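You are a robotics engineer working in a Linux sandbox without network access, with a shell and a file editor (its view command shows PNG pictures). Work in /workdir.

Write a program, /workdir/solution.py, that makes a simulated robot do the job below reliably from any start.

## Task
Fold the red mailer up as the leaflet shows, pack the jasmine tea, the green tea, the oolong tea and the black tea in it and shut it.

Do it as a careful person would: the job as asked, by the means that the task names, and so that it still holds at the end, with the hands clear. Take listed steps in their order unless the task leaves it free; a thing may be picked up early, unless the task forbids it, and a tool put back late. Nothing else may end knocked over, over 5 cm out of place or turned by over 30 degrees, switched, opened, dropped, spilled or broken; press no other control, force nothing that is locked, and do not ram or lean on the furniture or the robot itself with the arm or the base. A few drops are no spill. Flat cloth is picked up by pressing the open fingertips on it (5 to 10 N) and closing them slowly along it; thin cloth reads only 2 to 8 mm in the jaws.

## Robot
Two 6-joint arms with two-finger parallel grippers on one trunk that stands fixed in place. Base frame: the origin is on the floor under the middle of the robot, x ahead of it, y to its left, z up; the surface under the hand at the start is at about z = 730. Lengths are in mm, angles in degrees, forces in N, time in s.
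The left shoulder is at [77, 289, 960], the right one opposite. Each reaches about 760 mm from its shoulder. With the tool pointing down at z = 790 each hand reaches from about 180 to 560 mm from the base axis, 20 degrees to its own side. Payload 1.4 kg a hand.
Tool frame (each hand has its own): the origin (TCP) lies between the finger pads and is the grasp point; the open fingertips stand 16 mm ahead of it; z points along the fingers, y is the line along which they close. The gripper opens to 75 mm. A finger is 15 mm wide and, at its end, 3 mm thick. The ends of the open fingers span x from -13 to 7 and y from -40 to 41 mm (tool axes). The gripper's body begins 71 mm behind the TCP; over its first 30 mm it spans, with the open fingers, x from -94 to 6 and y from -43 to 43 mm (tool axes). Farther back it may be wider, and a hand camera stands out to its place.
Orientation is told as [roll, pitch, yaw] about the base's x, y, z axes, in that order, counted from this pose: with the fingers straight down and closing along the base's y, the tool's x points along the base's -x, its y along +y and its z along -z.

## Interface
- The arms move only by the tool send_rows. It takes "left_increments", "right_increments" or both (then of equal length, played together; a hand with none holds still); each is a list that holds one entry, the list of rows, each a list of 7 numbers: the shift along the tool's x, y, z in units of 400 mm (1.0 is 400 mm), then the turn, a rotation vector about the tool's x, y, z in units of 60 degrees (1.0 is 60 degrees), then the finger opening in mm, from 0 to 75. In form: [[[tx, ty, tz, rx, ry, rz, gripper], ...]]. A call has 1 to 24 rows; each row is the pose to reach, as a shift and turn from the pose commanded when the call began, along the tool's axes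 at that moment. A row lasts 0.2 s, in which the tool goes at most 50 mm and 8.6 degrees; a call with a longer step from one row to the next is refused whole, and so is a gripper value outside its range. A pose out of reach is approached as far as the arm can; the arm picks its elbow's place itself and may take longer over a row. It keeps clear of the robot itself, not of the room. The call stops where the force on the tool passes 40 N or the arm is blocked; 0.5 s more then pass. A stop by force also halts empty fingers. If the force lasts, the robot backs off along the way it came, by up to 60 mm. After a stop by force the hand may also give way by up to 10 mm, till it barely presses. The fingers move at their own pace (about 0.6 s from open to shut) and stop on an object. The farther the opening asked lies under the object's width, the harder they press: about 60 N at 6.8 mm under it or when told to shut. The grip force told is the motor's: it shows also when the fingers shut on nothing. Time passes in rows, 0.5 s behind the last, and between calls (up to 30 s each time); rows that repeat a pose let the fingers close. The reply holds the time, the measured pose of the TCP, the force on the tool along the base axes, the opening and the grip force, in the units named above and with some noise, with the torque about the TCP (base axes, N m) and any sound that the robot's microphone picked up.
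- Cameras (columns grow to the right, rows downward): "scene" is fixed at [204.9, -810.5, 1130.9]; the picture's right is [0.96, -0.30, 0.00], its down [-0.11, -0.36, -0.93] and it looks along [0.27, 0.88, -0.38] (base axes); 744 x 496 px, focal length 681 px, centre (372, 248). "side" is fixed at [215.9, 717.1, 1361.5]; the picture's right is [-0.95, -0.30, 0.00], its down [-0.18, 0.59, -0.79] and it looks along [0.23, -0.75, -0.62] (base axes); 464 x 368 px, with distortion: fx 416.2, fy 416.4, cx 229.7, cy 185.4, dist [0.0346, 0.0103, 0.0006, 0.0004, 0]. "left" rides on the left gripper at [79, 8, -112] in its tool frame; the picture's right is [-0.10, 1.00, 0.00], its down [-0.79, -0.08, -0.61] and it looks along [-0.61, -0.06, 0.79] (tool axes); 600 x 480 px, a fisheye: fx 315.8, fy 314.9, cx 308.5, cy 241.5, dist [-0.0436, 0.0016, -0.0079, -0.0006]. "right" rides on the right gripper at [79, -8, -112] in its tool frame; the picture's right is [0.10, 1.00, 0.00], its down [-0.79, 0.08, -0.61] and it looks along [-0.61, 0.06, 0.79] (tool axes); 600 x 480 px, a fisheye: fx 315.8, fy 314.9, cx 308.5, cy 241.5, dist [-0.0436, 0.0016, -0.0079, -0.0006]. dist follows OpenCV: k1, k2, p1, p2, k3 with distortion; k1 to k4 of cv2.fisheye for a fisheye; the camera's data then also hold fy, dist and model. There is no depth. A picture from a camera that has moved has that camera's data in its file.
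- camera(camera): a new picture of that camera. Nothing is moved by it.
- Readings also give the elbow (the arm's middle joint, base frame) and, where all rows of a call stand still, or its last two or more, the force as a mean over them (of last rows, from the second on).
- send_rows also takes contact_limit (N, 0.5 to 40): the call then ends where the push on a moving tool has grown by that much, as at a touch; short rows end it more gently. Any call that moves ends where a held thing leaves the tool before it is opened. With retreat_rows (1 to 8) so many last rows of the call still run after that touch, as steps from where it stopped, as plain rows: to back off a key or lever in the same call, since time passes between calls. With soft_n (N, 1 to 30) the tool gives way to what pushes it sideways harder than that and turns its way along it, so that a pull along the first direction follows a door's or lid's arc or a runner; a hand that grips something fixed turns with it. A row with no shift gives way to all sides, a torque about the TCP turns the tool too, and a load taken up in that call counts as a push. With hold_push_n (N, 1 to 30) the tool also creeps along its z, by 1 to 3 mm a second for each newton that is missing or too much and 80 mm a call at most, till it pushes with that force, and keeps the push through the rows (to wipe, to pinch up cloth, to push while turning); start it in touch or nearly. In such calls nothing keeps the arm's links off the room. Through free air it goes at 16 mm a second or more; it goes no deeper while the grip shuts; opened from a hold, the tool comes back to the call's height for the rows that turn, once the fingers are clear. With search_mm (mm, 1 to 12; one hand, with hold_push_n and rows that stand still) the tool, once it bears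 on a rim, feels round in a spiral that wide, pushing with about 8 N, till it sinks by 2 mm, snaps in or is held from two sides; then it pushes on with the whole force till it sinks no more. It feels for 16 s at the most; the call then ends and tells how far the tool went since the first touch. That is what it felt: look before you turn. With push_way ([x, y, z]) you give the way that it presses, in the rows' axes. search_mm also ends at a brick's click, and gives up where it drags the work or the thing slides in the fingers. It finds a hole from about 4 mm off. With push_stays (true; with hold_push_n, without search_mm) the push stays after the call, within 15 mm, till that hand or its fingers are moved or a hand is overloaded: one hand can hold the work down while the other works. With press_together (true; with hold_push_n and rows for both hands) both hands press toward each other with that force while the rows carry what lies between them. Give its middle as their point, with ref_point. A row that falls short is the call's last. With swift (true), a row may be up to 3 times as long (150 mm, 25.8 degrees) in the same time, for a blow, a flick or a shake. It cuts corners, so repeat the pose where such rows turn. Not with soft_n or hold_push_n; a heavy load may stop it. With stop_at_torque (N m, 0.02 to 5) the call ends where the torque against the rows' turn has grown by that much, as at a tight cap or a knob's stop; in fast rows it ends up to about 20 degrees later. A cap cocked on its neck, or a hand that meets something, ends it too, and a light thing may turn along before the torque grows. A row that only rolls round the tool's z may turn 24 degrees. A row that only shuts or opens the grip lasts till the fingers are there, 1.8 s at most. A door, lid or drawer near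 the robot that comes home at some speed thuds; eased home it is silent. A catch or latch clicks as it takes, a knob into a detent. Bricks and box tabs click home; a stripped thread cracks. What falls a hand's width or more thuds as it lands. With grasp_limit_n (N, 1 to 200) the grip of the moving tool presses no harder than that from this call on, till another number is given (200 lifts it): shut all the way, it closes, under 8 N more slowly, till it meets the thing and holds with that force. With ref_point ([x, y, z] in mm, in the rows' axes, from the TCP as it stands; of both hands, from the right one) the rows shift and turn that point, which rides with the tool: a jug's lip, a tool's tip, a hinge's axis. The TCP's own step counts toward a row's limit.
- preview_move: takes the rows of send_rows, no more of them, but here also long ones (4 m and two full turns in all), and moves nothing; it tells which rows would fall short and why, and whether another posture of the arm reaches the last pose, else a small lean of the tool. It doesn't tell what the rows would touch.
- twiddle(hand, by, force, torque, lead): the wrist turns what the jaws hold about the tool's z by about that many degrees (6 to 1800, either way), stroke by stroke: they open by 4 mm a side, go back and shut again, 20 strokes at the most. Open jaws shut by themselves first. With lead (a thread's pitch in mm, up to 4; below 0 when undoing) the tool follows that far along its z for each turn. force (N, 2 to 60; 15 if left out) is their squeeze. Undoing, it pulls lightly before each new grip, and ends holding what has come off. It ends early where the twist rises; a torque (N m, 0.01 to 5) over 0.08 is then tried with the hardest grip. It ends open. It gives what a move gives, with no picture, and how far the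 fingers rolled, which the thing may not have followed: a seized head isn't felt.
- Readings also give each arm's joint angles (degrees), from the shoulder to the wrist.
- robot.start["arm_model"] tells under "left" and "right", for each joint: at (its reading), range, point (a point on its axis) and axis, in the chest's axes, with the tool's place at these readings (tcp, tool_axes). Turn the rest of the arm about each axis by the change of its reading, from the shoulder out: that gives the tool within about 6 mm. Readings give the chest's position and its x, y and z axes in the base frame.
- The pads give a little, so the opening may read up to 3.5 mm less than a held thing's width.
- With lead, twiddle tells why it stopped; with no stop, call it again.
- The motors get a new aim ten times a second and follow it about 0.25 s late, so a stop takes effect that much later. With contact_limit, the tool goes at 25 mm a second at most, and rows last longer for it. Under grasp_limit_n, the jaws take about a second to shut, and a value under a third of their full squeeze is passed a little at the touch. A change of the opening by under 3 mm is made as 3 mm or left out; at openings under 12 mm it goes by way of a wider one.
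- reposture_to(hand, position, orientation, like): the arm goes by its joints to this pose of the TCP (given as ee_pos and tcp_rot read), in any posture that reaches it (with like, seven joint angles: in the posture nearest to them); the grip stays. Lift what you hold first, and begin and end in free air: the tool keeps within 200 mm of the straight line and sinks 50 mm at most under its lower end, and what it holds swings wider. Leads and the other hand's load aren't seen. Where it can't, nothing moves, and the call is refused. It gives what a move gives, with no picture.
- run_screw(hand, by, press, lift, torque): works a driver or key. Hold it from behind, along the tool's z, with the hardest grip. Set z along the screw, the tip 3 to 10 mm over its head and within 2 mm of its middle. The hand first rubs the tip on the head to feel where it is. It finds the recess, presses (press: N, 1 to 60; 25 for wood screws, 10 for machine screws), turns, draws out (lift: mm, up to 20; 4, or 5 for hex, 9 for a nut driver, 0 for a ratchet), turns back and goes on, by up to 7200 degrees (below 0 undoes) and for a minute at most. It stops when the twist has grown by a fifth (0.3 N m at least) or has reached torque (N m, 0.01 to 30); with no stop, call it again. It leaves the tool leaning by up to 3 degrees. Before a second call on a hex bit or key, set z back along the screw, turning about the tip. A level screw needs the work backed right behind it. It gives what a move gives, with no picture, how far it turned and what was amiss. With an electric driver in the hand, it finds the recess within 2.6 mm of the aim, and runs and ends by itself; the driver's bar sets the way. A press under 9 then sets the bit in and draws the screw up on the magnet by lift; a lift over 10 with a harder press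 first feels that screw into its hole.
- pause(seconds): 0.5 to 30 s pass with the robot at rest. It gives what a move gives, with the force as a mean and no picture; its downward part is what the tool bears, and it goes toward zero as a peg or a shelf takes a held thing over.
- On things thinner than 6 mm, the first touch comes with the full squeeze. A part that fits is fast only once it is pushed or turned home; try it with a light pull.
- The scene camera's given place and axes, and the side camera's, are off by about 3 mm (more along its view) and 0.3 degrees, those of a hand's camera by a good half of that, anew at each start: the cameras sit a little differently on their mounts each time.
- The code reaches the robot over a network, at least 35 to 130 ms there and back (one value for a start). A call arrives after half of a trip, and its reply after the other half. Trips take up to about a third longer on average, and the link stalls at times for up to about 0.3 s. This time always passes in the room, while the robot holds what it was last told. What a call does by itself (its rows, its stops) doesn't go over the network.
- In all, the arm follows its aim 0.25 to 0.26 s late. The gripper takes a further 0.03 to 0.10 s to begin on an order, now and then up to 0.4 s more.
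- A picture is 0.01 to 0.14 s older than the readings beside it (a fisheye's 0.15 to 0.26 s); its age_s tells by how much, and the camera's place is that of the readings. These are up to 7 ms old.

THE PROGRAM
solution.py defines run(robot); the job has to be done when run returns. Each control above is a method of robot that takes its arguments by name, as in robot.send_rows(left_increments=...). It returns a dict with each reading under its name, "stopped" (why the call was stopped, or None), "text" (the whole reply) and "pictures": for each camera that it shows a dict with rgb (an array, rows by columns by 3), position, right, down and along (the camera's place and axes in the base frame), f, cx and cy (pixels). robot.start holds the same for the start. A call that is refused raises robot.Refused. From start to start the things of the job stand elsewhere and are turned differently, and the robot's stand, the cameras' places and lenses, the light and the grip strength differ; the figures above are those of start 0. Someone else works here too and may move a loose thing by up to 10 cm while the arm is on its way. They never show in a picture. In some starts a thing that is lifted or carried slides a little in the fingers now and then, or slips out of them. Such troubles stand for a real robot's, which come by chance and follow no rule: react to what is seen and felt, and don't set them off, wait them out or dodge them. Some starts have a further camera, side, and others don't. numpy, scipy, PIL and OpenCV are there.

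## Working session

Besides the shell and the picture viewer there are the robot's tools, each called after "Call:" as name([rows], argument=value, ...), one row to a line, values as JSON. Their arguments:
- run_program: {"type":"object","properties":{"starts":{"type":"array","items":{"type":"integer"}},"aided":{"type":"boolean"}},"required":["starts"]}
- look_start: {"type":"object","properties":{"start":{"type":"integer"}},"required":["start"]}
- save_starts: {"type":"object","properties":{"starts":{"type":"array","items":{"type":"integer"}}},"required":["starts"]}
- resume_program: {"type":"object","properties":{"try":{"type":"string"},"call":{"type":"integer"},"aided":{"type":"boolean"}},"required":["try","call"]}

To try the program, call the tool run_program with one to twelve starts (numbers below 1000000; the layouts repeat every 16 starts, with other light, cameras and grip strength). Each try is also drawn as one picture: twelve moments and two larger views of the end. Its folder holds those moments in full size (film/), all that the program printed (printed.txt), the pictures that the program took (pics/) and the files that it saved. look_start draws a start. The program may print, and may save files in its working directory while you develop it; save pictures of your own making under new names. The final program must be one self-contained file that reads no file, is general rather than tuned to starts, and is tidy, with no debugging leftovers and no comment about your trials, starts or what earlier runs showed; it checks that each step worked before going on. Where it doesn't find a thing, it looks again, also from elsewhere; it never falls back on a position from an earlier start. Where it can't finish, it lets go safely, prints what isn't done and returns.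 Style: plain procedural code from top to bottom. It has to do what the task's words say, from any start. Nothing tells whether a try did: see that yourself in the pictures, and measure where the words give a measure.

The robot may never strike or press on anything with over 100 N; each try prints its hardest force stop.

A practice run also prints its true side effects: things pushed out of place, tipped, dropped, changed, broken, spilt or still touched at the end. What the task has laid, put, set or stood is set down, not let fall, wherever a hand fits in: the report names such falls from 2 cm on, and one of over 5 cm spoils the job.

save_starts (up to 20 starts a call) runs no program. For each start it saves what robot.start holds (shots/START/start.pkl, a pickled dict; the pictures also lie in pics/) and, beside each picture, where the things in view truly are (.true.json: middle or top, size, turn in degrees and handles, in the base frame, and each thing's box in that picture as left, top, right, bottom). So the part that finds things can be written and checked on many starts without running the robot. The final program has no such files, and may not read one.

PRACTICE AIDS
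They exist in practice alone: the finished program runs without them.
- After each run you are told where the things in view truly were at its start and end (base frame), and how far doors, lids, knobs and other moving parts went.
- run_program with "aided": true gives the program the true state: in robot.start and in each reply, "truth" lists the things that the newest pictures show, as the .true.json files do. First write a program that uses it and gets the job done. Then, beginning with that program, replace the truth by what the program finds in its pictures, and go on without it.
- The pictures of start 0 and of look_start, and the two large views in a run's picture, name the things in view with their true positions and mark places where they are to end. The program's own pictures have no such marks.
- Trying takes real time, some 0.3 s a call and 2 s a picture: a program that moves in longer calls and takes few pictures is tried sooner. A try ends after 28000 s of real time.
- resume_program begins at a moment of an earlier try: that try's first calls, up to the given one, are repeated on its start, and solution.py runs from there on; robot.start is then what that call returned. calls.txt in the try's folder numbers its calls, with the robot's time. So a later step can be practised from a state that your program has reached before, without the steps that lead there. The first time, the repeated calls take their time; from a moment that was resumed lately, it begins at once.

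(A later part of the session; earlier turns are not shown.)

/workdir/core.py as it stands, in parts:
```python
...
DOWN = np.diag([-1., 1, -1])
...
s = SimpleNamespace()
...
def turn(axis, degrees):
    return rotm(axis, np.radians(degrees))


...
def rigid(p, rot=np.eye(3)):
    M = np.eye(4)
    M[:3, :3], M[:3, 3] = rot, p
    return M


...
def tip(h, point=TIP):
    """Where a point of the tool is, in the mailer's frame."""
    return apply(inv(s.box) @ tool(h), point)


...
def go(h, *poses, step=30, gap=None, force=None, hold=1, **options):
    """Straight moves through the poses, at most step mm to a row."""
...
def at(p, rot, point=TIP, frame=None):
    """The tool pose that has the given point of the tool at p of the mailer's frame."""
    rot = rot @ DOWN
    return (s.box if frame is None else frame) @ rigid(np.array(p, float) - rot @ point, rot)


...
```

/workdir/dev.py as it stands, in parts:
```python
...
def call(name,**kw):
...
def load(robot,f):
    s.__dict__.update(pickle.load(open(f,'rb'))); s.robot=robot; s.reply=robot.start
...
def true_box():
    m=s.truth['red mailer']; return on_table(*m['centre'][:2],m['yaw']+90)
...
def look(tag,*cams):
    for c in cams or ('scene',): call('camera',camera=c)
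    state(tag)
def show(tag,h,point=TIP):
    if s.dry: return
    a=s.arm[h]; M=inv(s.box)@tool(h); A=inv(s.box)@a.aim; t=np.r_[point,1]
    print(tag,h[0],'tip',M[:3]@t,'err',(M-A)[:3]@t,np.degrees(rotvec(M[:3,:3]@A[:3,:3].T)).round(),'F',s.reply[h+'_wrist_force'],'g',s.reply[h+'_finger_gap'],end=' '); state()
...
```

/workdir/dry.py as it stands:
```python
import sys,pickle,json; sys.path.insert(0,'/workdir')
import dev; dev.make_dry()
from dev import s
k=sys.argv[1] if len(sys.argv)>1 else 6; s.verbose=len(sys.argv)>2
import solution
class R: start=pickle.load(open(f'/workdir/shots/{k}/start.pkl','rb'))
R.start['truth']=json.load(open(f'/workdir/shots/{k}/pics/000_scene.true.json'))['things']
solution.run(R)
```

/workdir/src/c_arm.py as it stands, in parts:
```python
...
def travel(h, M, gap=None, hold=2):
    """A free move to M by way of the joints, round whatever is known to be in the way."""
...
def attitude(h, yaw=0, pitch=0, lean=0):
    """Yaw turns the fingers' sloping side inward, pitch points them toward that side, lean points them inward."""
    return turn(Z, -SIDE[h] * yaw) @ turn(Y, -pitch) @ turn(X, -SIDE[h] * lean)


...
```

Call:
resume_program(try="039_start6", call=64, aided=true)

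```text
start 6: the program ran to its end; ended at 132 s after 32 calls; force stops 0; side effects: none; picture: runs/048_start6/film.png
truly, at the start (base frame, mm): red mailer middle [377.0, -31.0, 731.0], turned -88.0 degrees; jasmine tea middle [469.0, 258.0, 740.0], turned -90.0 degrees; red mailer inside top [381.0, -31.0, 732.0], turned -88.0 degrees; green tea middle [577.0, -320.0, 740.0], turned -141.0 degrees; oolong tea middle [625.0, 261.0, 740.0], turned 128.0 degrees; black tea middle [279.0, -320.0, 740.0], turned -158.0 degrees; red mailer right outer wall middle [381.0, -153.0, 731.0], turned to -0.0 degrees (shut 90.0, open 0.0); red mailer right wall top middle [382.0, -185.0, 731.0], turned to 0.0 degrees (shut 90.0, open 0.0); red mailer right front ear middle [296.0, -148.0, 731.0], turned to -0.0 degrees (shut 90.0, open 0.0); red mailer right inner wall middle [383.0, -216.0, 731.0], turned to 0.0 degrees (shut 90.0, open 0.0); red mailer left front ear middle [289.0, 80.0, 731.0], turned to -0.0 degrees (shut 90.0, open 0.0); red mailer right back ear middle [464.0, -142.0, 731.0], turned to 0.0 degrees (shut 90.0, open 0.0); red mailer front wall middle [291.0, -34.0, 731.0], turned to 0.0 degrees (shut 90.0, open 0.0); red mailer left outer wall middle [373.0, 90.0, 731.0], turned to -0.0 degrees (shut 90.0, open 0.0); red mailer left wall top middle [371.0, 122.0, 731.0], turned to 0.0 degrees (shut 90.0, open 0.0); red mailer back wall middle [462.0, -28.0, 731.0], turned to -0.0 degrees (shut 90.0, open 0.0)
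truly, at the end (base frame, mm): red mailer middle [381.0, -6.0, 731.0], turned -105.0 degrees; jasmine tea middle [469.0, 258.0, 740.0], turned -90.0 degrees; red mailer inside top [385.0, -7.0, 733.0], turned -105.0 degrees; green tea middle [577.0, -320.0, 740.0], turned -141.0 degrees; oolong tea middle [625.0, 261.0, 740.0], turned 128.0 degrees; black tea middle [279.0, -320.0, 740.0], turned -158.0 degrees; red mailer front wall middle [299.0, 17.0, 734.0], turned to 5.5 degrees (shut 90.0, open 0.0); red mailer right front ear middle [270.0, -94.0, 734.0], turned to -0.0 degrees (shut 90.0, open 0.0); red mailer right outer wall middle [349.0, -123.0, 731.0], turned to 0.0 degrees (shut 90.0, open 0.0); red mailer right wall top middle [340.0, -154.0, 731.0], turned to -0.0 degrees (shut 90.0, open 0.0); red mailer right back ear middle [434.0, -130.0, 750.0], turned to 50.1 degrees (shut 90.0, open 0.0); red mailer back wall middle [463.0, -29.0, 731.0], turned to -0.0 degrees (shut 90.0, open 0.0); red mailer left front ear middle [330.0, 126.0, 734.0], turned to 0.2 degrees (shut 90.0, open 0.0); red mailer right inner wall middle [332.0, -184.0, 731.0], turned to -0.0 degrees (shut 90.0, open 0.0); red mailer left outer wall middle [413.0, 111.0, 731.0], turned to 0.1 degrees (shut 90.0, open 0.0); red mailer left wall top middle [422.0, 142.0, 731.0], turned to -0.0 degrees (shut 90.0, open 0.0)
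truly, parts that move: red mailer right outer wall turns from 90 (shut) to 0 (open) degrees: -0 at the start, -0 to -0 on the way, 0 at the end; red mailer right wall top turns from 90 (shut) to 0 (open) degrees: 0 at the start, 0 to 0 on the way, -0 at the end; red mailer right front ear turns from 90 (shut) to 0 (open) degrees: -0 at the start, -0 to -0 on the way, -0 at the end; red mailer right inner wall turns from 90 (shut) to 0 (open) degrees: 0 at the start, 0 to 0 on the way, -0 at the end; red mailer left front ear turns from 90 (shut) to 0 (open) degrees: -0 at the start, -0 to 0.2 on the way, 0.2 at the end; red mailer right back ear turns from 90 (shut) to 0 (open) degrees: 0 at the start, 0 to 50.3 on the way, 50.1 at the end; red mailer front wall turns from 90 (shut) to 0 (open) degrees: 0 at the start, 0 to 19.3 on the way, 5.5 at the end; red mailer left outer wall turns from 90 (shut) to 0 (open) degrees: -0 at the start, -0 to 0.1 on the way, 0.1 at the end
down r tip [-47.2 -40.9   0.4] err [-0.2 -0.9 -1.6] [-0. -0. -0.] F [-4.7, -4.9, 8.0] g 70.6  T 382 -7 -16  rbe=50
 T 382 -7 -16  rbe=50
press r tip [-47.9 -41.2  -0.3] err [-0.9 -1.2 -2.3] [-0.  0. -0.] F [-1.0, -2.0, 15.3] g 70.8  T 382 -7 -16  rbe=50
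shut r tip [-50.2 -41.   -0.7] err [-3.2 -1.  -2.7] [-1.  0. -0.] F [-3.0, -2.8, 16.6] g 64.4  T 381 -7 -16  rbe=50
2 r tip [-50.4 -41.1  -0.3] err [-3.4 -1.1 -2.3] [-1. -0.  0.] F [-4.8, -3.2, 16.5] g 64.4  T 381 -7 -16  rbe=50 front=4
5 r tip [-50.3 -40.9  -0.6] err [-3.3 -0.9 -2.6] [-0.  0.  0.] F [-4.9, -1.2, 16.7] g 64.1  T 381 -7 -16  rbe=50 front=8
9 r tip [-50.  -40.7  -0.5] err [-3.  -0.7 -2.5] [-0. -0.  0.] F [-4.5, -1.9, 16.3] g 64.1  T 381 -7 -16  rbe=50 front=12
14 r tip [-49.5 -40.6  -0.5] err [-2.5 -0.6 -2.5] [-0. -0.  0.] F [-5.1, -2.5, 17.1] g 63.8  T 381 -7 -16  rbe=50 front=17
20 r tip [-44.2 -38.8  -4.3] err [ 2.8  1.2 -6.3] [0. 0. 1.] F [-3.5, -2.6, 16.4] g 40.0  T 381 -6 -16  rbe=50 front=3
 T 381 -6 -16  rbe=50 front=3
 T 381 -6 -16  rbe=50 front=3
down r tip [-46.3 -40.2   0.5] err [ 0.7 -0.2 -1.5] [ 0. -0. -0.] F [-2.8, -4.1, 8.9] g 74.8  T 381 -6 -16  rbe=50 front=3
 T 381 -6 -16  rbe=50 front=3
press r tip [-47.3 -40.9  -0.7] err [-0.3 -0.9 -2.7] [ 0.  0. -0.] F [-2.7, -2.7, 20.3] g 74.8  T 381 -6 -16  rbe=50 front=3
shut r tip [-49.7 -41.   -1.1] err [-2.7 -1.  -3.1] [-0.  0. -0.] F [-5.1, -2.4, 21.4] g 69.2  T 380 -6 -16  rbe=50 front=3
2 r tip [-49.7 -40.7  -1. ] err [-2.7 -0.7 -3. ] [-1. -0.  0.] F [-3.6, -1.6, 20.4] g 69.2  T 380 -6 -16  rbe=50 front=7
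5 r tip [-49.5 -40.5  -0.7] err [-2.5 -0.5 -2.7] [-1. -0.  0.] F [-3.8, -1.5, 20.9] g 68.9  T 380 -6 -16  rbe=50 front=10
9 r tip [-48.9 -40.4  -0.6] err [-1.9 -0.4 -2.6] [-0. -0.  0.] F [-3.4, -2.5, 21.2] g 68.6  T 380 -6 -16  rbe=50 front=15
14 r tip [-49.1 -40.2  -0.6] err [-2.1 -0.2 -2.6] [-0.  0.  0.] F [-4.6, -1.4, 21.6] g 67.2  T 380 -6 -16  rbe=50 front=19
20 r tip [-45.6 -39.   -3.9] err [ 1.4  1.  -5.9] [0. 0. 1.] F [-1.9, -1.3, 18.6] g 46.2  T 381 -6 -16  rbe=50 front=6
 T 380 -6 -16  rbe=50 front=6
 T 381 -6 -15  rbe=50 front=6
```

```bash
cd /workdir; cat > solution.py <<'E'
import sys; sys.path.insert(0,'/workdir')
from dev import *
@guarded
def run(robot):
    load(robot,'/workdir/runs/039_start6/c3.pkl')
    s.gauge=rigid([4.5,-.6,0]); s.box=s.gauge@true_box(); s.box=s.box@rigid([0,0,0],turn(Z,.4))
    s.angles={'right back ear':50}; h=R; inw=X; ax=np.cross(Z,inw); base=attitude(R,90)
    sg=np.sign((base@DOWN)[:,1]@inw)
    for P,N,v in ((26,10,-40),):
        foot=np.array([-48,v,2.]); pt=lambda g:(2,sg*g/2,16)
        pose=lambda r,g,z=0:at(foot+Z*z,turn(ax,r)@base,pt(g))
        travel(h,pose(0,73,25),75); go(h,pose(-1.6,73,2),step=8); go(h,pose(-1.6,73),force=-6*Z,hold=2)
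        go(h,pose(-1.6,73),force=-P*Z,lever=(2,sg*28,16),hold=2)
        go(h,pose(-1.6,68),gap=[0],lever=(2,sg*28,16),hold=5,grasp_limit_n=N); show('shut',h,pt(68)); look('',h)
        for r in (2,6,10,12,14,15.5,17,18.5,20,21.5,23,25,27,30,33,36):
            go(h,pose(r,67),lever=pt(67),hold=0)
            if s.dry: continue
            g=s.reply[h+'_finger_gap']
            print(r,tip(h,pt(g+2)),tip(h,pt(-g-2)),g,s.reply[h+'_gripper_force'],s.truth['red mailer front wall']['now'],s.reply[h+'_wrist_force'],s.reply[h+'_ft_torque'])
            if r>=14: call('camera',camera=h)
            if g<50: break
E
python dry.py 6
```

```text
(no output)
```

Call:
resume_program(try="039_start6", call=64, aided=true)

```text
start 6: the program ran to its end; ended at 120 s after 26 calls; force stops 0; side effects: present is still touched; picture: runs/049_start6/film.png
truly, at the start (base frame, mm): red mailer middle [377.0, -31.0, 731.0], turned -88.0 degrees; jasmine tea middle [469.0, 258.0, 740.0], turned -90.0 degrees; red mailer inside top [381.0, -31.0, 732.0], turned -88.0 degrees; green tea middle [577.0, -320.0, 740.0], turned -141.0 degrees; oolong tea middle [625.0, 261.0, 740.0], turned 128.0 degrees; black tea middle [279.0, -320.0, 740.0], turned -158.0 degrees; red mailer right outer wall middle [381.0, -153.0, 731.0], turned to -0.0 degrees (shut 90.0, open 0.0); red mailer right wall top middle [382.0, -185.0, 731.0], turned to 0.0 degrees (shut 90.0, open 0.0); red mailer right front ear middle [296.0, -148.0, 731.0], turned to -0.0 degrees (shut 90.0, open 0.0); red mailer right inner wall middle [383.0, -216.0, 731.0], turned to 0.0 degrees (shut 90.0, open 0.0); red mailer left front ear middle [289.0, 80.0, 731.0], turned to -0.0 degrees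 (shut 90.0, open 0.0); red mailer right back ear middle [464.0, -142.0, 731.0], turned to 0.0 degrees (shut 90.0, open 0.0); red mailer front wall middle [291.0, -34.0, 731.0], turned to 0.0 degrees (shut 90.0, open 0.0); red mailer left outer wall middle [373.0, 90.0, 731.0], turned to -0.0 degrees (shut 90.0, open 0.0); red mailer left wall top middle [371.0, 122.0, 731.0], turned to 0.0 degrees (shut 90.0, open 0.0); red mailer back wall middle [462.0, -28.0, 731.0], turned to -0.0 degrees (shut 90.0, open 0.0)
truly, at the end (base frame, mm): red mailer middle [381.0, -6.0, 731.0], turned -106.0 degrees; jasmine tea middle [469.0, 258.0, 740.0], turned -90.0 degrees; red mailer inside top [384.0, -7.0, 732.0], turned -106.0 degrees; green tea middle [577.0, -320.0, 740.0], turned -141.0 degrees; oolong tea middle [625.0, 261.0, 740.0], turned 128.0 degrees; black tea middle [279.0, -320.0, 740.0], turned -158.0 degrees; red mailer front wall middle [299.0, 16.0, 736.0], turned to 8.5 degrees (shut 90.0, open 0.0); red mailer right front ear middle [269.0, -94.0, 735.0], turned to 0.0 degrees (shut 90.0, open 0.0); red mailer right outer wall middle [348.0, -123.0, 731.0], turned to 0.0 degrees (shut 90.0, open 0.0); red mailer right wall top middle [339.0, -154.0, 731.0], turned to -0.0 degrees (shut 90.0, open 0.0); red mailer back wall middle [463.0, -29.0, 731.0], turned to -0.0 degrees (shut 90.0, open 0.0); red mailer left front ear middle [331.0, 126.0, 735.0], turned to 0.2 degrees (shut 90.0, open 0.0); red mailer right inner wall middle [331.0, -185.0, 731.0], turned to -0.0 degrees (shut 90.0, open 0.0); red mailer right back ear middle [433.0, -130.0, 750.0], turned to 50.2 degrees (shut 90.0, open 0.0); red mailer left outer wall middle [413.0, 111.0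, 731.0], turned to 0.0 degrees (shut 90.0, open 0.0); red mailer left wall top middle [422.0, 142.0, 731.0], turned to -0.0 degrees (shut 90.0, open 0.0)
truly, parts that move: red mailer right outer wall turns from 90 (shut) to 0 (open) degrees: -0 at the start, -0 to -0 on the way, 0 at the end; red mailer right wall top turns from 90 (shut) to 0 (open) degrees: 0 at the start, 0 to 0 on the way, -0 at the end; red mailer right front ear turns from 90 (shut) to 0 (open) degrees: -0 at the start, -0 to -0 on the way, 0 at the end; red mailer right inner wall turns from 90 (shut) to 0 (open) degrees: 0 at the start, 0 to 0 on the way, -0 at the end; red mailer left front ear turns from 90 (shut) to 0 (open) degrees: -0 at the start, -0 to 0.2 on the way, 0.2 at the end; red mailer right back ear turns from 90 (shut) to 0 (open) degrees: 0 at the start, 0 to 50.3 on the way, 50.2 at the end; red mailer front wall turns from 90 (shut) to 0 (open) degrees: 0 at the start, 0 to 28.1 on the way, 8.5 at the end; red mailer left outer wall turns from 90 (shut) to 0 (open) degrees: -0 at the start, -0 to -0 on the way, 0 at the end
shut r tip [-50.4 -39.8  -1.5] err [-2.4  0.2 -3.5] [-1.  1.  0.] F [-2.8, 0.4, 26.4] g 66.6  T 381 -7 -16  rbe=50
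 T 381 -7 -16  rbe=50
2 [-49.3 -40.   -1.5] [-117.9  -40.4    0.2] 66.6 11.7 3.3 [-4.5, -0.2, 27.2] [-0.31, -1.15, -0.08]
6 [-49.1 -39.7  -1.3] [-117.2  -40.     5.1] 66.4 10.6 8.0 [-3.5, -1.0, 27.2] [-0.31, -1.08, -0.01]
10 [-49.  -39.4  -1.3] [-116.2  -39.7    9.9] 66.1 9.4 12.7 [-3.4, 0.0, 27.3] [-0.27, -1.1, 0.01]
12 [-48.6 -39.5  -1.3] [-115.4  -39.8   12.2] 66.1 8.8 15.1 [-3.9, -0.7, 28.7] [-0.14, -1.18, -0.03]
14 [-48.7 -39.4  -1.2] [-114.6  -39.8   14.6] 65.8 7.7 17.6 [-3.0, -1.2, 27.0] [-0.21, -1.12, -0.04]
15.5 [-48.5 -39.3  -1.3] [-113.9  -39.7   16.5] 65.8 7.0 19.7 [-3.3, -1.3, 27.2] [-0.1, -1.12, -0.05]
17 [-48.2 -39.2  -1.1] [-112.7  -39.6   18.6] 65.5 6.6 21.7 [-5.1, -1.7, 27.2] [-0.13, -1.07, 0.03]
18.5 [-48.3 -39.1  -1.3] [-111.9  -39.5   20.2] 65.2 9.9 23.6 [-4.0, -1.8, 27.8] [-0.15, -1.07, -0.03]
20 [-47.8 -39.1  -1.3] [-111.   -39.5   21.6] 65.2 9.8 25.1 [-4.1, -2.6, 27.5] [-0.05, -1.02, -0.06]
21.5 [-47.9 -39.1  -1.5] [-110.2  -39.5   23. ] 65.0 7.6 26.9 [-3.5, -1.9, 27.4] [-0.12, -0.98, 0.01]
23 [-47.7 -39.1  -1.4] [-109.6  -39.5   24.4] 65.0 7.2 28.1 [-4.7, -1.1, 27.2] [-0.14, -0.96, -0.08]
25 [-50.  -38.2  -1.2] [-94.7 -39.1  18.9] 47.0 0.1 8.5 [-2.4, -3.0, 25.3] [-0.05, -0.54, 0.01]
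```

```bash
cd /workdir; cat > solution.py <<'E'
import sys; sys.path.insert(0,'/workdir')
from dev import *
@guarded
def run(robot):
    load(robot,'/workdir/runs/039_start6/c3.pkl')
    s.gauge=rigid([4.5,-.6,0]); s.box=s.gauge@true_box(); s.box=s.box@rigid([0,0,0],turn(Z,.4))
    s.angles={'right back ear':50}; h=R; inw=X; ax=np.cross(Z,inw); base=attitude(R,90)
    sg=np.sign((base@DOWN)[:,1]@inw); P=24; v=-40
    foot=np.array([-49,v,2.]); pt=lambda g:(2,sg*g/2,16)
    pose=lambda r,g,z=0:at(foot+Z*z,turn(ax,r)@base,pt(g))
    def rep(r):
        if s.dry: return 70
        g=s.reply[h+'_finger_gap']
        print(r,tip(h,pt(g+2)),tip(h,pt(-g-2)),g,s.reply[h+'_gripper_force'],s.truth['red mailer front wall']['now'],s.reply[h+'_wrist_force'],s.reply[h+'_ft_torque']); return g
    travel(h,pose(0,75,25),75); go(h,pose(-1.6,75,2),step=8); go(h,pose(-1.6,75),force=-6*Z,hold=2)
    for N,rolls in ((12,(10,16,21)),(10,(12,20,28,34)),(9,(12,20,28,34)),(9,(12,20,28,34)),(9,())):
        go(h,pose(-1.6,75),force=-P*Z,lever=(2,sg*30,16),hold=2); rep('open')
        go(h,pose(-1.6,68),gap=[0],lever=(2,sg*28,16),hold=5,grasp_limit_n=N); g=rep('shut')
        if g<50: break
        for r in rolls:
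            go(h,pose(r,g),lever=pt(g),hold=0)
            if rep(r)<g-15: break
        go(h,pose(r,75),gap=[75],lever=pt(75),hold=2); go(h,pose(-1.6,75),lever=pt(70),force=-12*Z,hold=0)
    look('',h)
E
python dry.py 6
```

```text
(no output)
```

Call:
resume_program(try="039_start6", call=64, aided=true)

```text
start 6: the program ran to its end; ended at 153 s after 39 calls; force stops 0; side effects: present is still touched; picture: runs/050_start6/film.png
truly, at the start (base frame, mm): red mailer middle [377.0, -31.0, 731.0], turned -88.0 degrees; jasmine tea middle [469.0, 258.0, 740.0], turned -90.0 degrees; red mailer inside top [381.0, -31.0, 732.0], turned -88.0 degrees; green tea middle [577.0, -320.0, 740.0], turned -141.0 degrees; oolong tea middle [625.0, 261.0, 740.0], turned 128.0 degrees; black tea middle [279.0, -320.0, 740.0], turned -158.0 degrees; red mailer right outer wall middle [381.0, -153.0, 731.0], turned to -0.0 degrees (shut 90.0, open 0.0); red mailer right wall top middle [382.0, -185.0, 731.0], turned to 0.0 degrees (shut 90.0, open 0.0); red mailer right front ear middle [296.0, -148.0, 731.0], turned to -0.0 degrees (shut 90.0, open 0.0); red mailer right inner wall middle [383.0, -216.0, 731.0], turned to 0.0 degrees (shut 90.0, open 0.0); red mailer left front ear middle [289.0, 80.0, 731.0], turned to -0.0 degrees (shut 90.0, open 0.0); red mailer right back ear middle [464.0, -142.0, 731.0], turned to 0.0 degrees (shut 90.0, open 0.0); red mailer front wall middle [291.0, -34.0, 731.0], turned to 0.0 degrees (shut 90.0, open 0.0); red mailer left outer wall middle [373.0, 90.0, 731.0], turned to -0.0 degrees (shut 90.0, open 0.0); red mailer left wall top middle [371.0, 122.0, 731.0], turned to 0.0 degrees (shut 90.0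, open 0.0); red mailer back wall middle [462.0, -28.0, 731.0], turned to -0.0 degrees (shut 90.0, open 0.0)
truly, at the end (base frame, mm): red mailer middle [378.0, -4.0, 731.0], turned -106.0 degrees; jasmine tea middle [469.0, 258.0, 740.0], turned -90.0 degrees; red mailer inside top [382.0, -6.0, 733.0], turned -106.0 degrees; green tea middle [577.0, -320.0, 740.0], turned -141.0 degrees; oolong tea middle [625.0, 261.0, 740.0], turned 128.0 degrees; black tea middle [279.0, -320.0, 740.0], turned -158.0 degrees; red mailer front wall middle [299.0, 18.0, 744.0], turned to 26.2 degrees (shut 90.0, open 0.0); red mailer right front ear middle [269.0, -92.0, 744.0], turned to 0.0 degrees (shut 90.0, open 0.0); red mailer right outer wall middle [345.0, -122.0, 731.0], turned to 0.0 degrees (shut 90.0, open 0.0); red mailer right wall top middle [337.0, -152.0, 731.0], turned to -0.0 degrees (shut 90.0, open 0.0); red mailer left front ear middle [331.0, 127.0, 744.0], turned to 0.2 degrees (shut 90.0, open 0.0); red mailer right inner wall middle [328.0, -183.0, 731.0], turned to -0.0 degrees (shut 90.0, open 0.0); red mailer back wall middle [461.0, -27.0, 731.0], turned to -0.0 degrees (shut 90.0, open 0.0); red mailer right back ear middle [431.0, -128.0, 750.0], turned to 50.1 degrees (shut 90.0, open 0.0); red mailer left outer wall middle [411.0, 113.0, 731.0], turned to 0.1 degrees (shut 90.0, open 0.0); red mailer left wall top middle [419.0, 143.0, 731.0], turned to -0.0 degrees (shut 90.0, open 0.0)
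truly, parts that move: red mailer right outer wall turns from 90 (shut) to 0 (open) degrees: -0 at the start, -0 to -0 on the way, 0 at the end; red mailer right wall top turns from 90 (shut) to 0 (open) degrees: 0 at the start, 0 to 0 on the way, -0 at the end; red mailer right front ear turns from 90 (shut) to 0 (open) degrees: -0 at the start, -0 to -0 on the way, 0 at the end; red mailer right inner wall turns from 90 (shut) to 0 (open) degrees: 0 at the start, 0 to 0 on the way, -0 at the end; red mailer left front ear turns from 90 (shut) to 0 (open) degrees: -0 at the start, -0 to 0.2 on the way, 0.2 at the end; red mailer right back ear turns from 90 (shut) to 0 (open) degrees: 0 at the start, 0 to 50.3 on the way, 50.1 at the end; red mailer front wall turns from 90 (shut) to 0 (open) degrees: 0 at the start, 0 to 56.4 on the way, 26.2 at the end; red mailer left outer wall turns from 90 (shut) to 0 (open) degrees: -0 at the start, -0 to 0.1 on the way, 0.1 at the end
 -2.9] 74.8 0.1 0.1 [1.3, 0.7, 23.9] [-0.1, -0.29, -0.16]
shut [-52.6 -40.6  -1.4] [-119.   -40.7   -2.7] 64.4 14.8 0.1 [-3.6, -1.4, 25.1] [-0.07, -0.93, -0.05]
10 [-51.1 -40.8  -1.1] [-116.2  -40.8    9.9] 64.1 12.4 12.8 [-4.0, -1.2, 25.7] [-0.29, -0.99, -0.05]
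16 [-50.8 -40.6  -1.4] [-114.1  -40.7   16.5] 63.8 10.0 19.9 [-4.5, -0.8, 24.5] [-0.13, -0.99, 0.02]
21 [-50.1 -40.3  -1.4] [-111.2  -40.4   21.6] 63.3 8.3 25.4 [-4.3, -0.1, 25.3] [-0.13, -0.87, -0.03]
open [-52.  -40.9  -0.8] [-129.   -41.2   -2.1] 75.0 0.2 6.0 [2.4, 2.6, 21.2] [-0.21, -0.68, 0.07]
shut [-54.2 -40.7  -1.5] [-119.9  -41.2   -2.8] 63.8 12.1 6.1 [-3.0, 0.7, 25.8] [-0.19, -0.99, -0.03]
12 [-52.4 -40.5  -1. ] [-115.9  -40.9   12.7] 63.0 7.7 21.8 [-4.4, -1.2, 25.9] [-0.16, -0.99, 0.08]
20 [-52.2 -40.   -1.3] [-112.3  -40.5   21.3] 62.2 9.9 31.5 [-2.4, -1.5, 25.2] [-0.11, -0.88, 0.04]
28 [-50.8 -40.2  -1.4] [-106.6  -40.6   28.3] 61.3 5.7 40.2 [-3.1, -1.9, 26.1] [-0.08, -0.74, 0.06]
34 [-52.  -40.4  -2.1] [-102.5  -40.8   32.8] 59.4 6.0 46.6 [-4.5, -2.7, 24.9] [-0.05, -0.66, 0.06]
open [-55.2 -40.8  -0.8] [-132.2  -40.9   -1. ] 75.0 0.0 19.0 [-0.5, 1.4, 21.3] [-0.25, -0.66, 0.07]
shut [-57.6 -40.7  -1.4] [-117.8  -41.3   -2.4] 58.2 11.3 19.0 [-3.1, 0.9, 24.5] [-0.14, -0.88, 0.0]
12 [-55.8 -40.   -1.3] [-113.7  -40.5   11.9] 57.4 6.7 34.9 [-3.3, -0.7, 24.8] [-0.14, -0.87, 0.1]
20 [-58.3 -39.8  -1.1] [-108.8  -40.1   18.9] 52.4 9.0 42.9 [-3.2, 0.1, 24.5] [-0.15, -0.68, 0.02]
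28 [-57.  -39.7  -1.8] [-104.7  -40.    24.4] 52.4 8.0 50.4 [-4.5, -1.3, 25.1] [-0.16, -0.63, 0.08]
34 [-56.7 -39.6  -1.9] [-101.2  -40.    28.8] 52.1 7.0 56.4 [-4.7, 0.5, 24.8] [-0.11, -0.58, 0.04]
open [-58.7 -40.8  -0.9] [-135.7  -40.5   -0.4] 75.0 0.1 20.2 [1.0, 3.4, 21.6] [-0.23, -0.69, 0.05]
shut [-62.3 -40.2  -1.4] [-117.8  -40.8   -1.8] 53.5 16.2 18.7 [-3.5, 0.5, 26.0] [-0.08, -0.75, -0.06]
12 [-59.8 -39.9  -1.1] [-113.3  -40.2   12.7] 53.2 10.0 34.4 [-3.7, 0.0, 24.9] [-0.09, -0.69, 0.09]
20 [-58.9 -40.   -1.5] [-109.8  -40.3   19.2] 52.9 8.3 42.7 [-3.2, -0.4, 25.2] [-0.08, -0.67, 0.11]
28 [-58.2 -39.5  -1.9] [-105.7  -39.9   25.1] 52.6 6.8 50.5 [-4.9, -1.8, 25.8] [-0.09, -0.68, 0.08]
34 [-57.9 -39.4  -2.2] [-102.3  -39.9   29.3] 52.4 5.7 56.4 [-5.9, -0.4, 25.5] [-0.11, -0.6, 0.07]
open [-59.6 -40.4  -1. ] [-136.6  -40.2   -0.1] 75.0 0.0 22.6 [-0.8, 0.3, 21.4] [-0.17, -0.66, 0.02]
shut [-63.1 -39.9  -1.5] [-116.   -40.5   -1.8] 51.0 6.2 26.8 [-2.3, 1.0, 25.0] [-0.17, -0.71, 0.01]
 T 378 -4 -16  rbe=50 front=26
```

```bash
cd /workdir
cat > solution.py <<'E'
import sys; sys.path.insert(0,'/workdir')
from dev import *
@guarded
def run(robot):
    load(robot,'/workdir/runs/039_start6/c1.pkl')
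    h=R; inw=Y; ax=np.cross(Z,inw); base=attitude(R,0,15)
    sg=np.sign((base@DOWN)[:,1]@inw); P=20
    foot=np.array([80,-80,2.]); pt=lambda g:(5,sg*g/2,16)
    pose=lambda r,g,z=0:at(foot+Z*z,turn(ax,r)@base,pt(g))
    def rep(r):
        if s.dry: return 60
        g=s.reply[h+'_finger_gap']
        print(r,tip(h,pt(g+2)),tip(h,pt(-g-2)),g,s.reply[h+'_gripper_force'],s.truth['red mailer right back ear']['now'],s.reply[h+'_wrist_force']); return g
    travel(h,pose(0,72,25),72)
    for N,rolls in ((8,(20,38)),(8,(20,38)),(8,(20,38)),(8,())):
        go(h,pose(-1.6,72,2),step=8,gap=[72]); go(h,pose(-1.6,72),force=-P*Z,lever=(2,sg*28,16),hold=2); rep('open')
        go(h,pose(-1.6,60),gap=[0],lever=(2,sg*28,16),hold=5,grasp_limit_n=N); g=rep('shut')
        if g<40: break
        for r in rolls:
            go(h,pose(r,g),lever=pt(g),hold=0)
            if rep(r)<g-15: break
        go(h,pose(r,72,3),gap=[72],force=np.zeros(3),hold=2); go(h,pose(0,72,4),hold=0)
    look('',h)
E
python dry.py 6 v
```

```text
    run 14 right marg 35 [21. 43. 93. 32. 96. 19.] {}
    run 16 right marg 59 [21. 46. 94. 27. 94. 18.] {}
    run 16 right marg 59 [21. 46. 95. 26. 94. 18.] {}
    run 17 right marg 57 [22. 47. 94. 27. 94. 19.] {}
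    run 20 right marg 44 [ 30.  54.  78.  45. 115.  24.] {}
    run 20 right marg 28 [ 36.  68.  56.  66. 131.  31.] {}
    run 22 right marg 23 [ 35.  66.  58.  66. 131.  31.] {}
    run 22 right marg 31 [22. 46. 94. 28. 96. 19.] {}
    run 16 right marg 63 [21. 46. 94. 27. 94. 18.] {}
    run 16 right marg 59 [21. 46. 95. 26. 94. 18.] {}
    run 17 right marg 57 [22. 47. 94. 27. 94. 19.] {}
    run 20 right marg 44 [ 30.  54.  78.  45. 115.  24.] {}
    run 20 right marg 28 [ 36.  68.  56.  66. 131.  31.] {}
    run 22 right marg 23 [ 35.  66.  58.  66. 131.  31.] {}
    run 22 right marg 31 [22. 46. 94. 28. 96. 19.] {}
    run 16 right marg 63 [21. 46. 94. 27. 94. 18.] {}
    run 16 right marg 59 [21. 46. 95. 26. 94. 18.] {}
    run 17 right marg 57 [22. 47. 94. 27. 94. 19.] {}
    run 20 right marg 44 [ 30.  54.  78.  45. 115.  24.] {}
    run 20 right marg 28 [ 36.  68.  56.  66. 131.  31.] {}
    run 22 right marg 23 [ 35.  66.  58.  66. 131.  31.] {}
    run 22 right marg 31 [22. 46. 94. 28. 96. 19.] {}
    run 16 right marg 63 [21. 46. 94. 27. 94. 18.] {}
    run 16 right marg 59 [21. 46. 95. 26. 94. 18.] {}
    run 17 right marg 57 [22. 47. 94. 27. 94. 19.] {}
    run 22 right marg 21 [ 35.  66.  58.  66. 131.  31.] {}
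    run 22 right marg 31 [22. 46. 94. 28. 96. 19.] {}
```

```bash
cd /workdir && ls && wc -l src/*.py dev.py && cat solution.py
```

```text
__pycache__
build.py
core.py
dev.py
dry.py
geo.py
kin0.py
lib0.py
lib1.py
old
pics
runs
shots
solution.py
src
start0
steps.py
tmp
vis0.py
   90 src/a_math.py
   86 src/b_model.py
  327 src/c_arm.py
  231 src/d_see.py
   70 src/e_job.py
   79 dev.py
  883 total
import sys; sys.path.insert(0,'/workdir')
from dev import *
@guarded
def run(robot):
    load(robot,'/workdir/runs/039_start6/c1.pkl')
    h=R; inw=Y; ax=np.cross(Z,inw); base=attitude(R,0,15)
    sg=np.sign((base@DOWN)[:,1]@inw); P=20
    foot=np.array([80,-80,2.]); pt=lambda g:(5,sg*g/2,16)
    pose=lambda r,g,z=0:at(foot+Z*z,turn(ax,r)@base,pt(g))
    def rep(r):
        if s.dry: return 60
        g=s.reply[h+'_finger_gap']
        print(r,tip(h,pt(g+2)),tip(h,pt(-g-2)),g,s.reply[h+'_gripper_force'],s.truth['red mailer right back ear']['now'],s.reply[h+'_wrist_force']); return g
    travel(h,pose(0,72,25),72)
    for N,rolls in ((8,(20,38)),(8,(20,38)),(8,(20,38)),(8,())):
        go(h,pose(-1.6,72,2),step=8,gap=[72]); go(h,pose(-1.6,72),force=-P*Z,lever=(2,sg*28,16),hold=2); rep('open')
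        go(h,pose(-1.6,60),gap=[0],lever=(2,sg*28,16),hold=5,grasp_limit_n=N); g=rep('shut')
        if g<40: break
        for r in rolls:
            go(h,pose(r,g),lever=pt(g),hold=0)
            if rep(r)<g-15: break
        go(h,pose(r,72,3),gap=[72],force=np.zeros(3),hold=2); go(h,pose(0,72,4),hold=0)
    look('',h)
```

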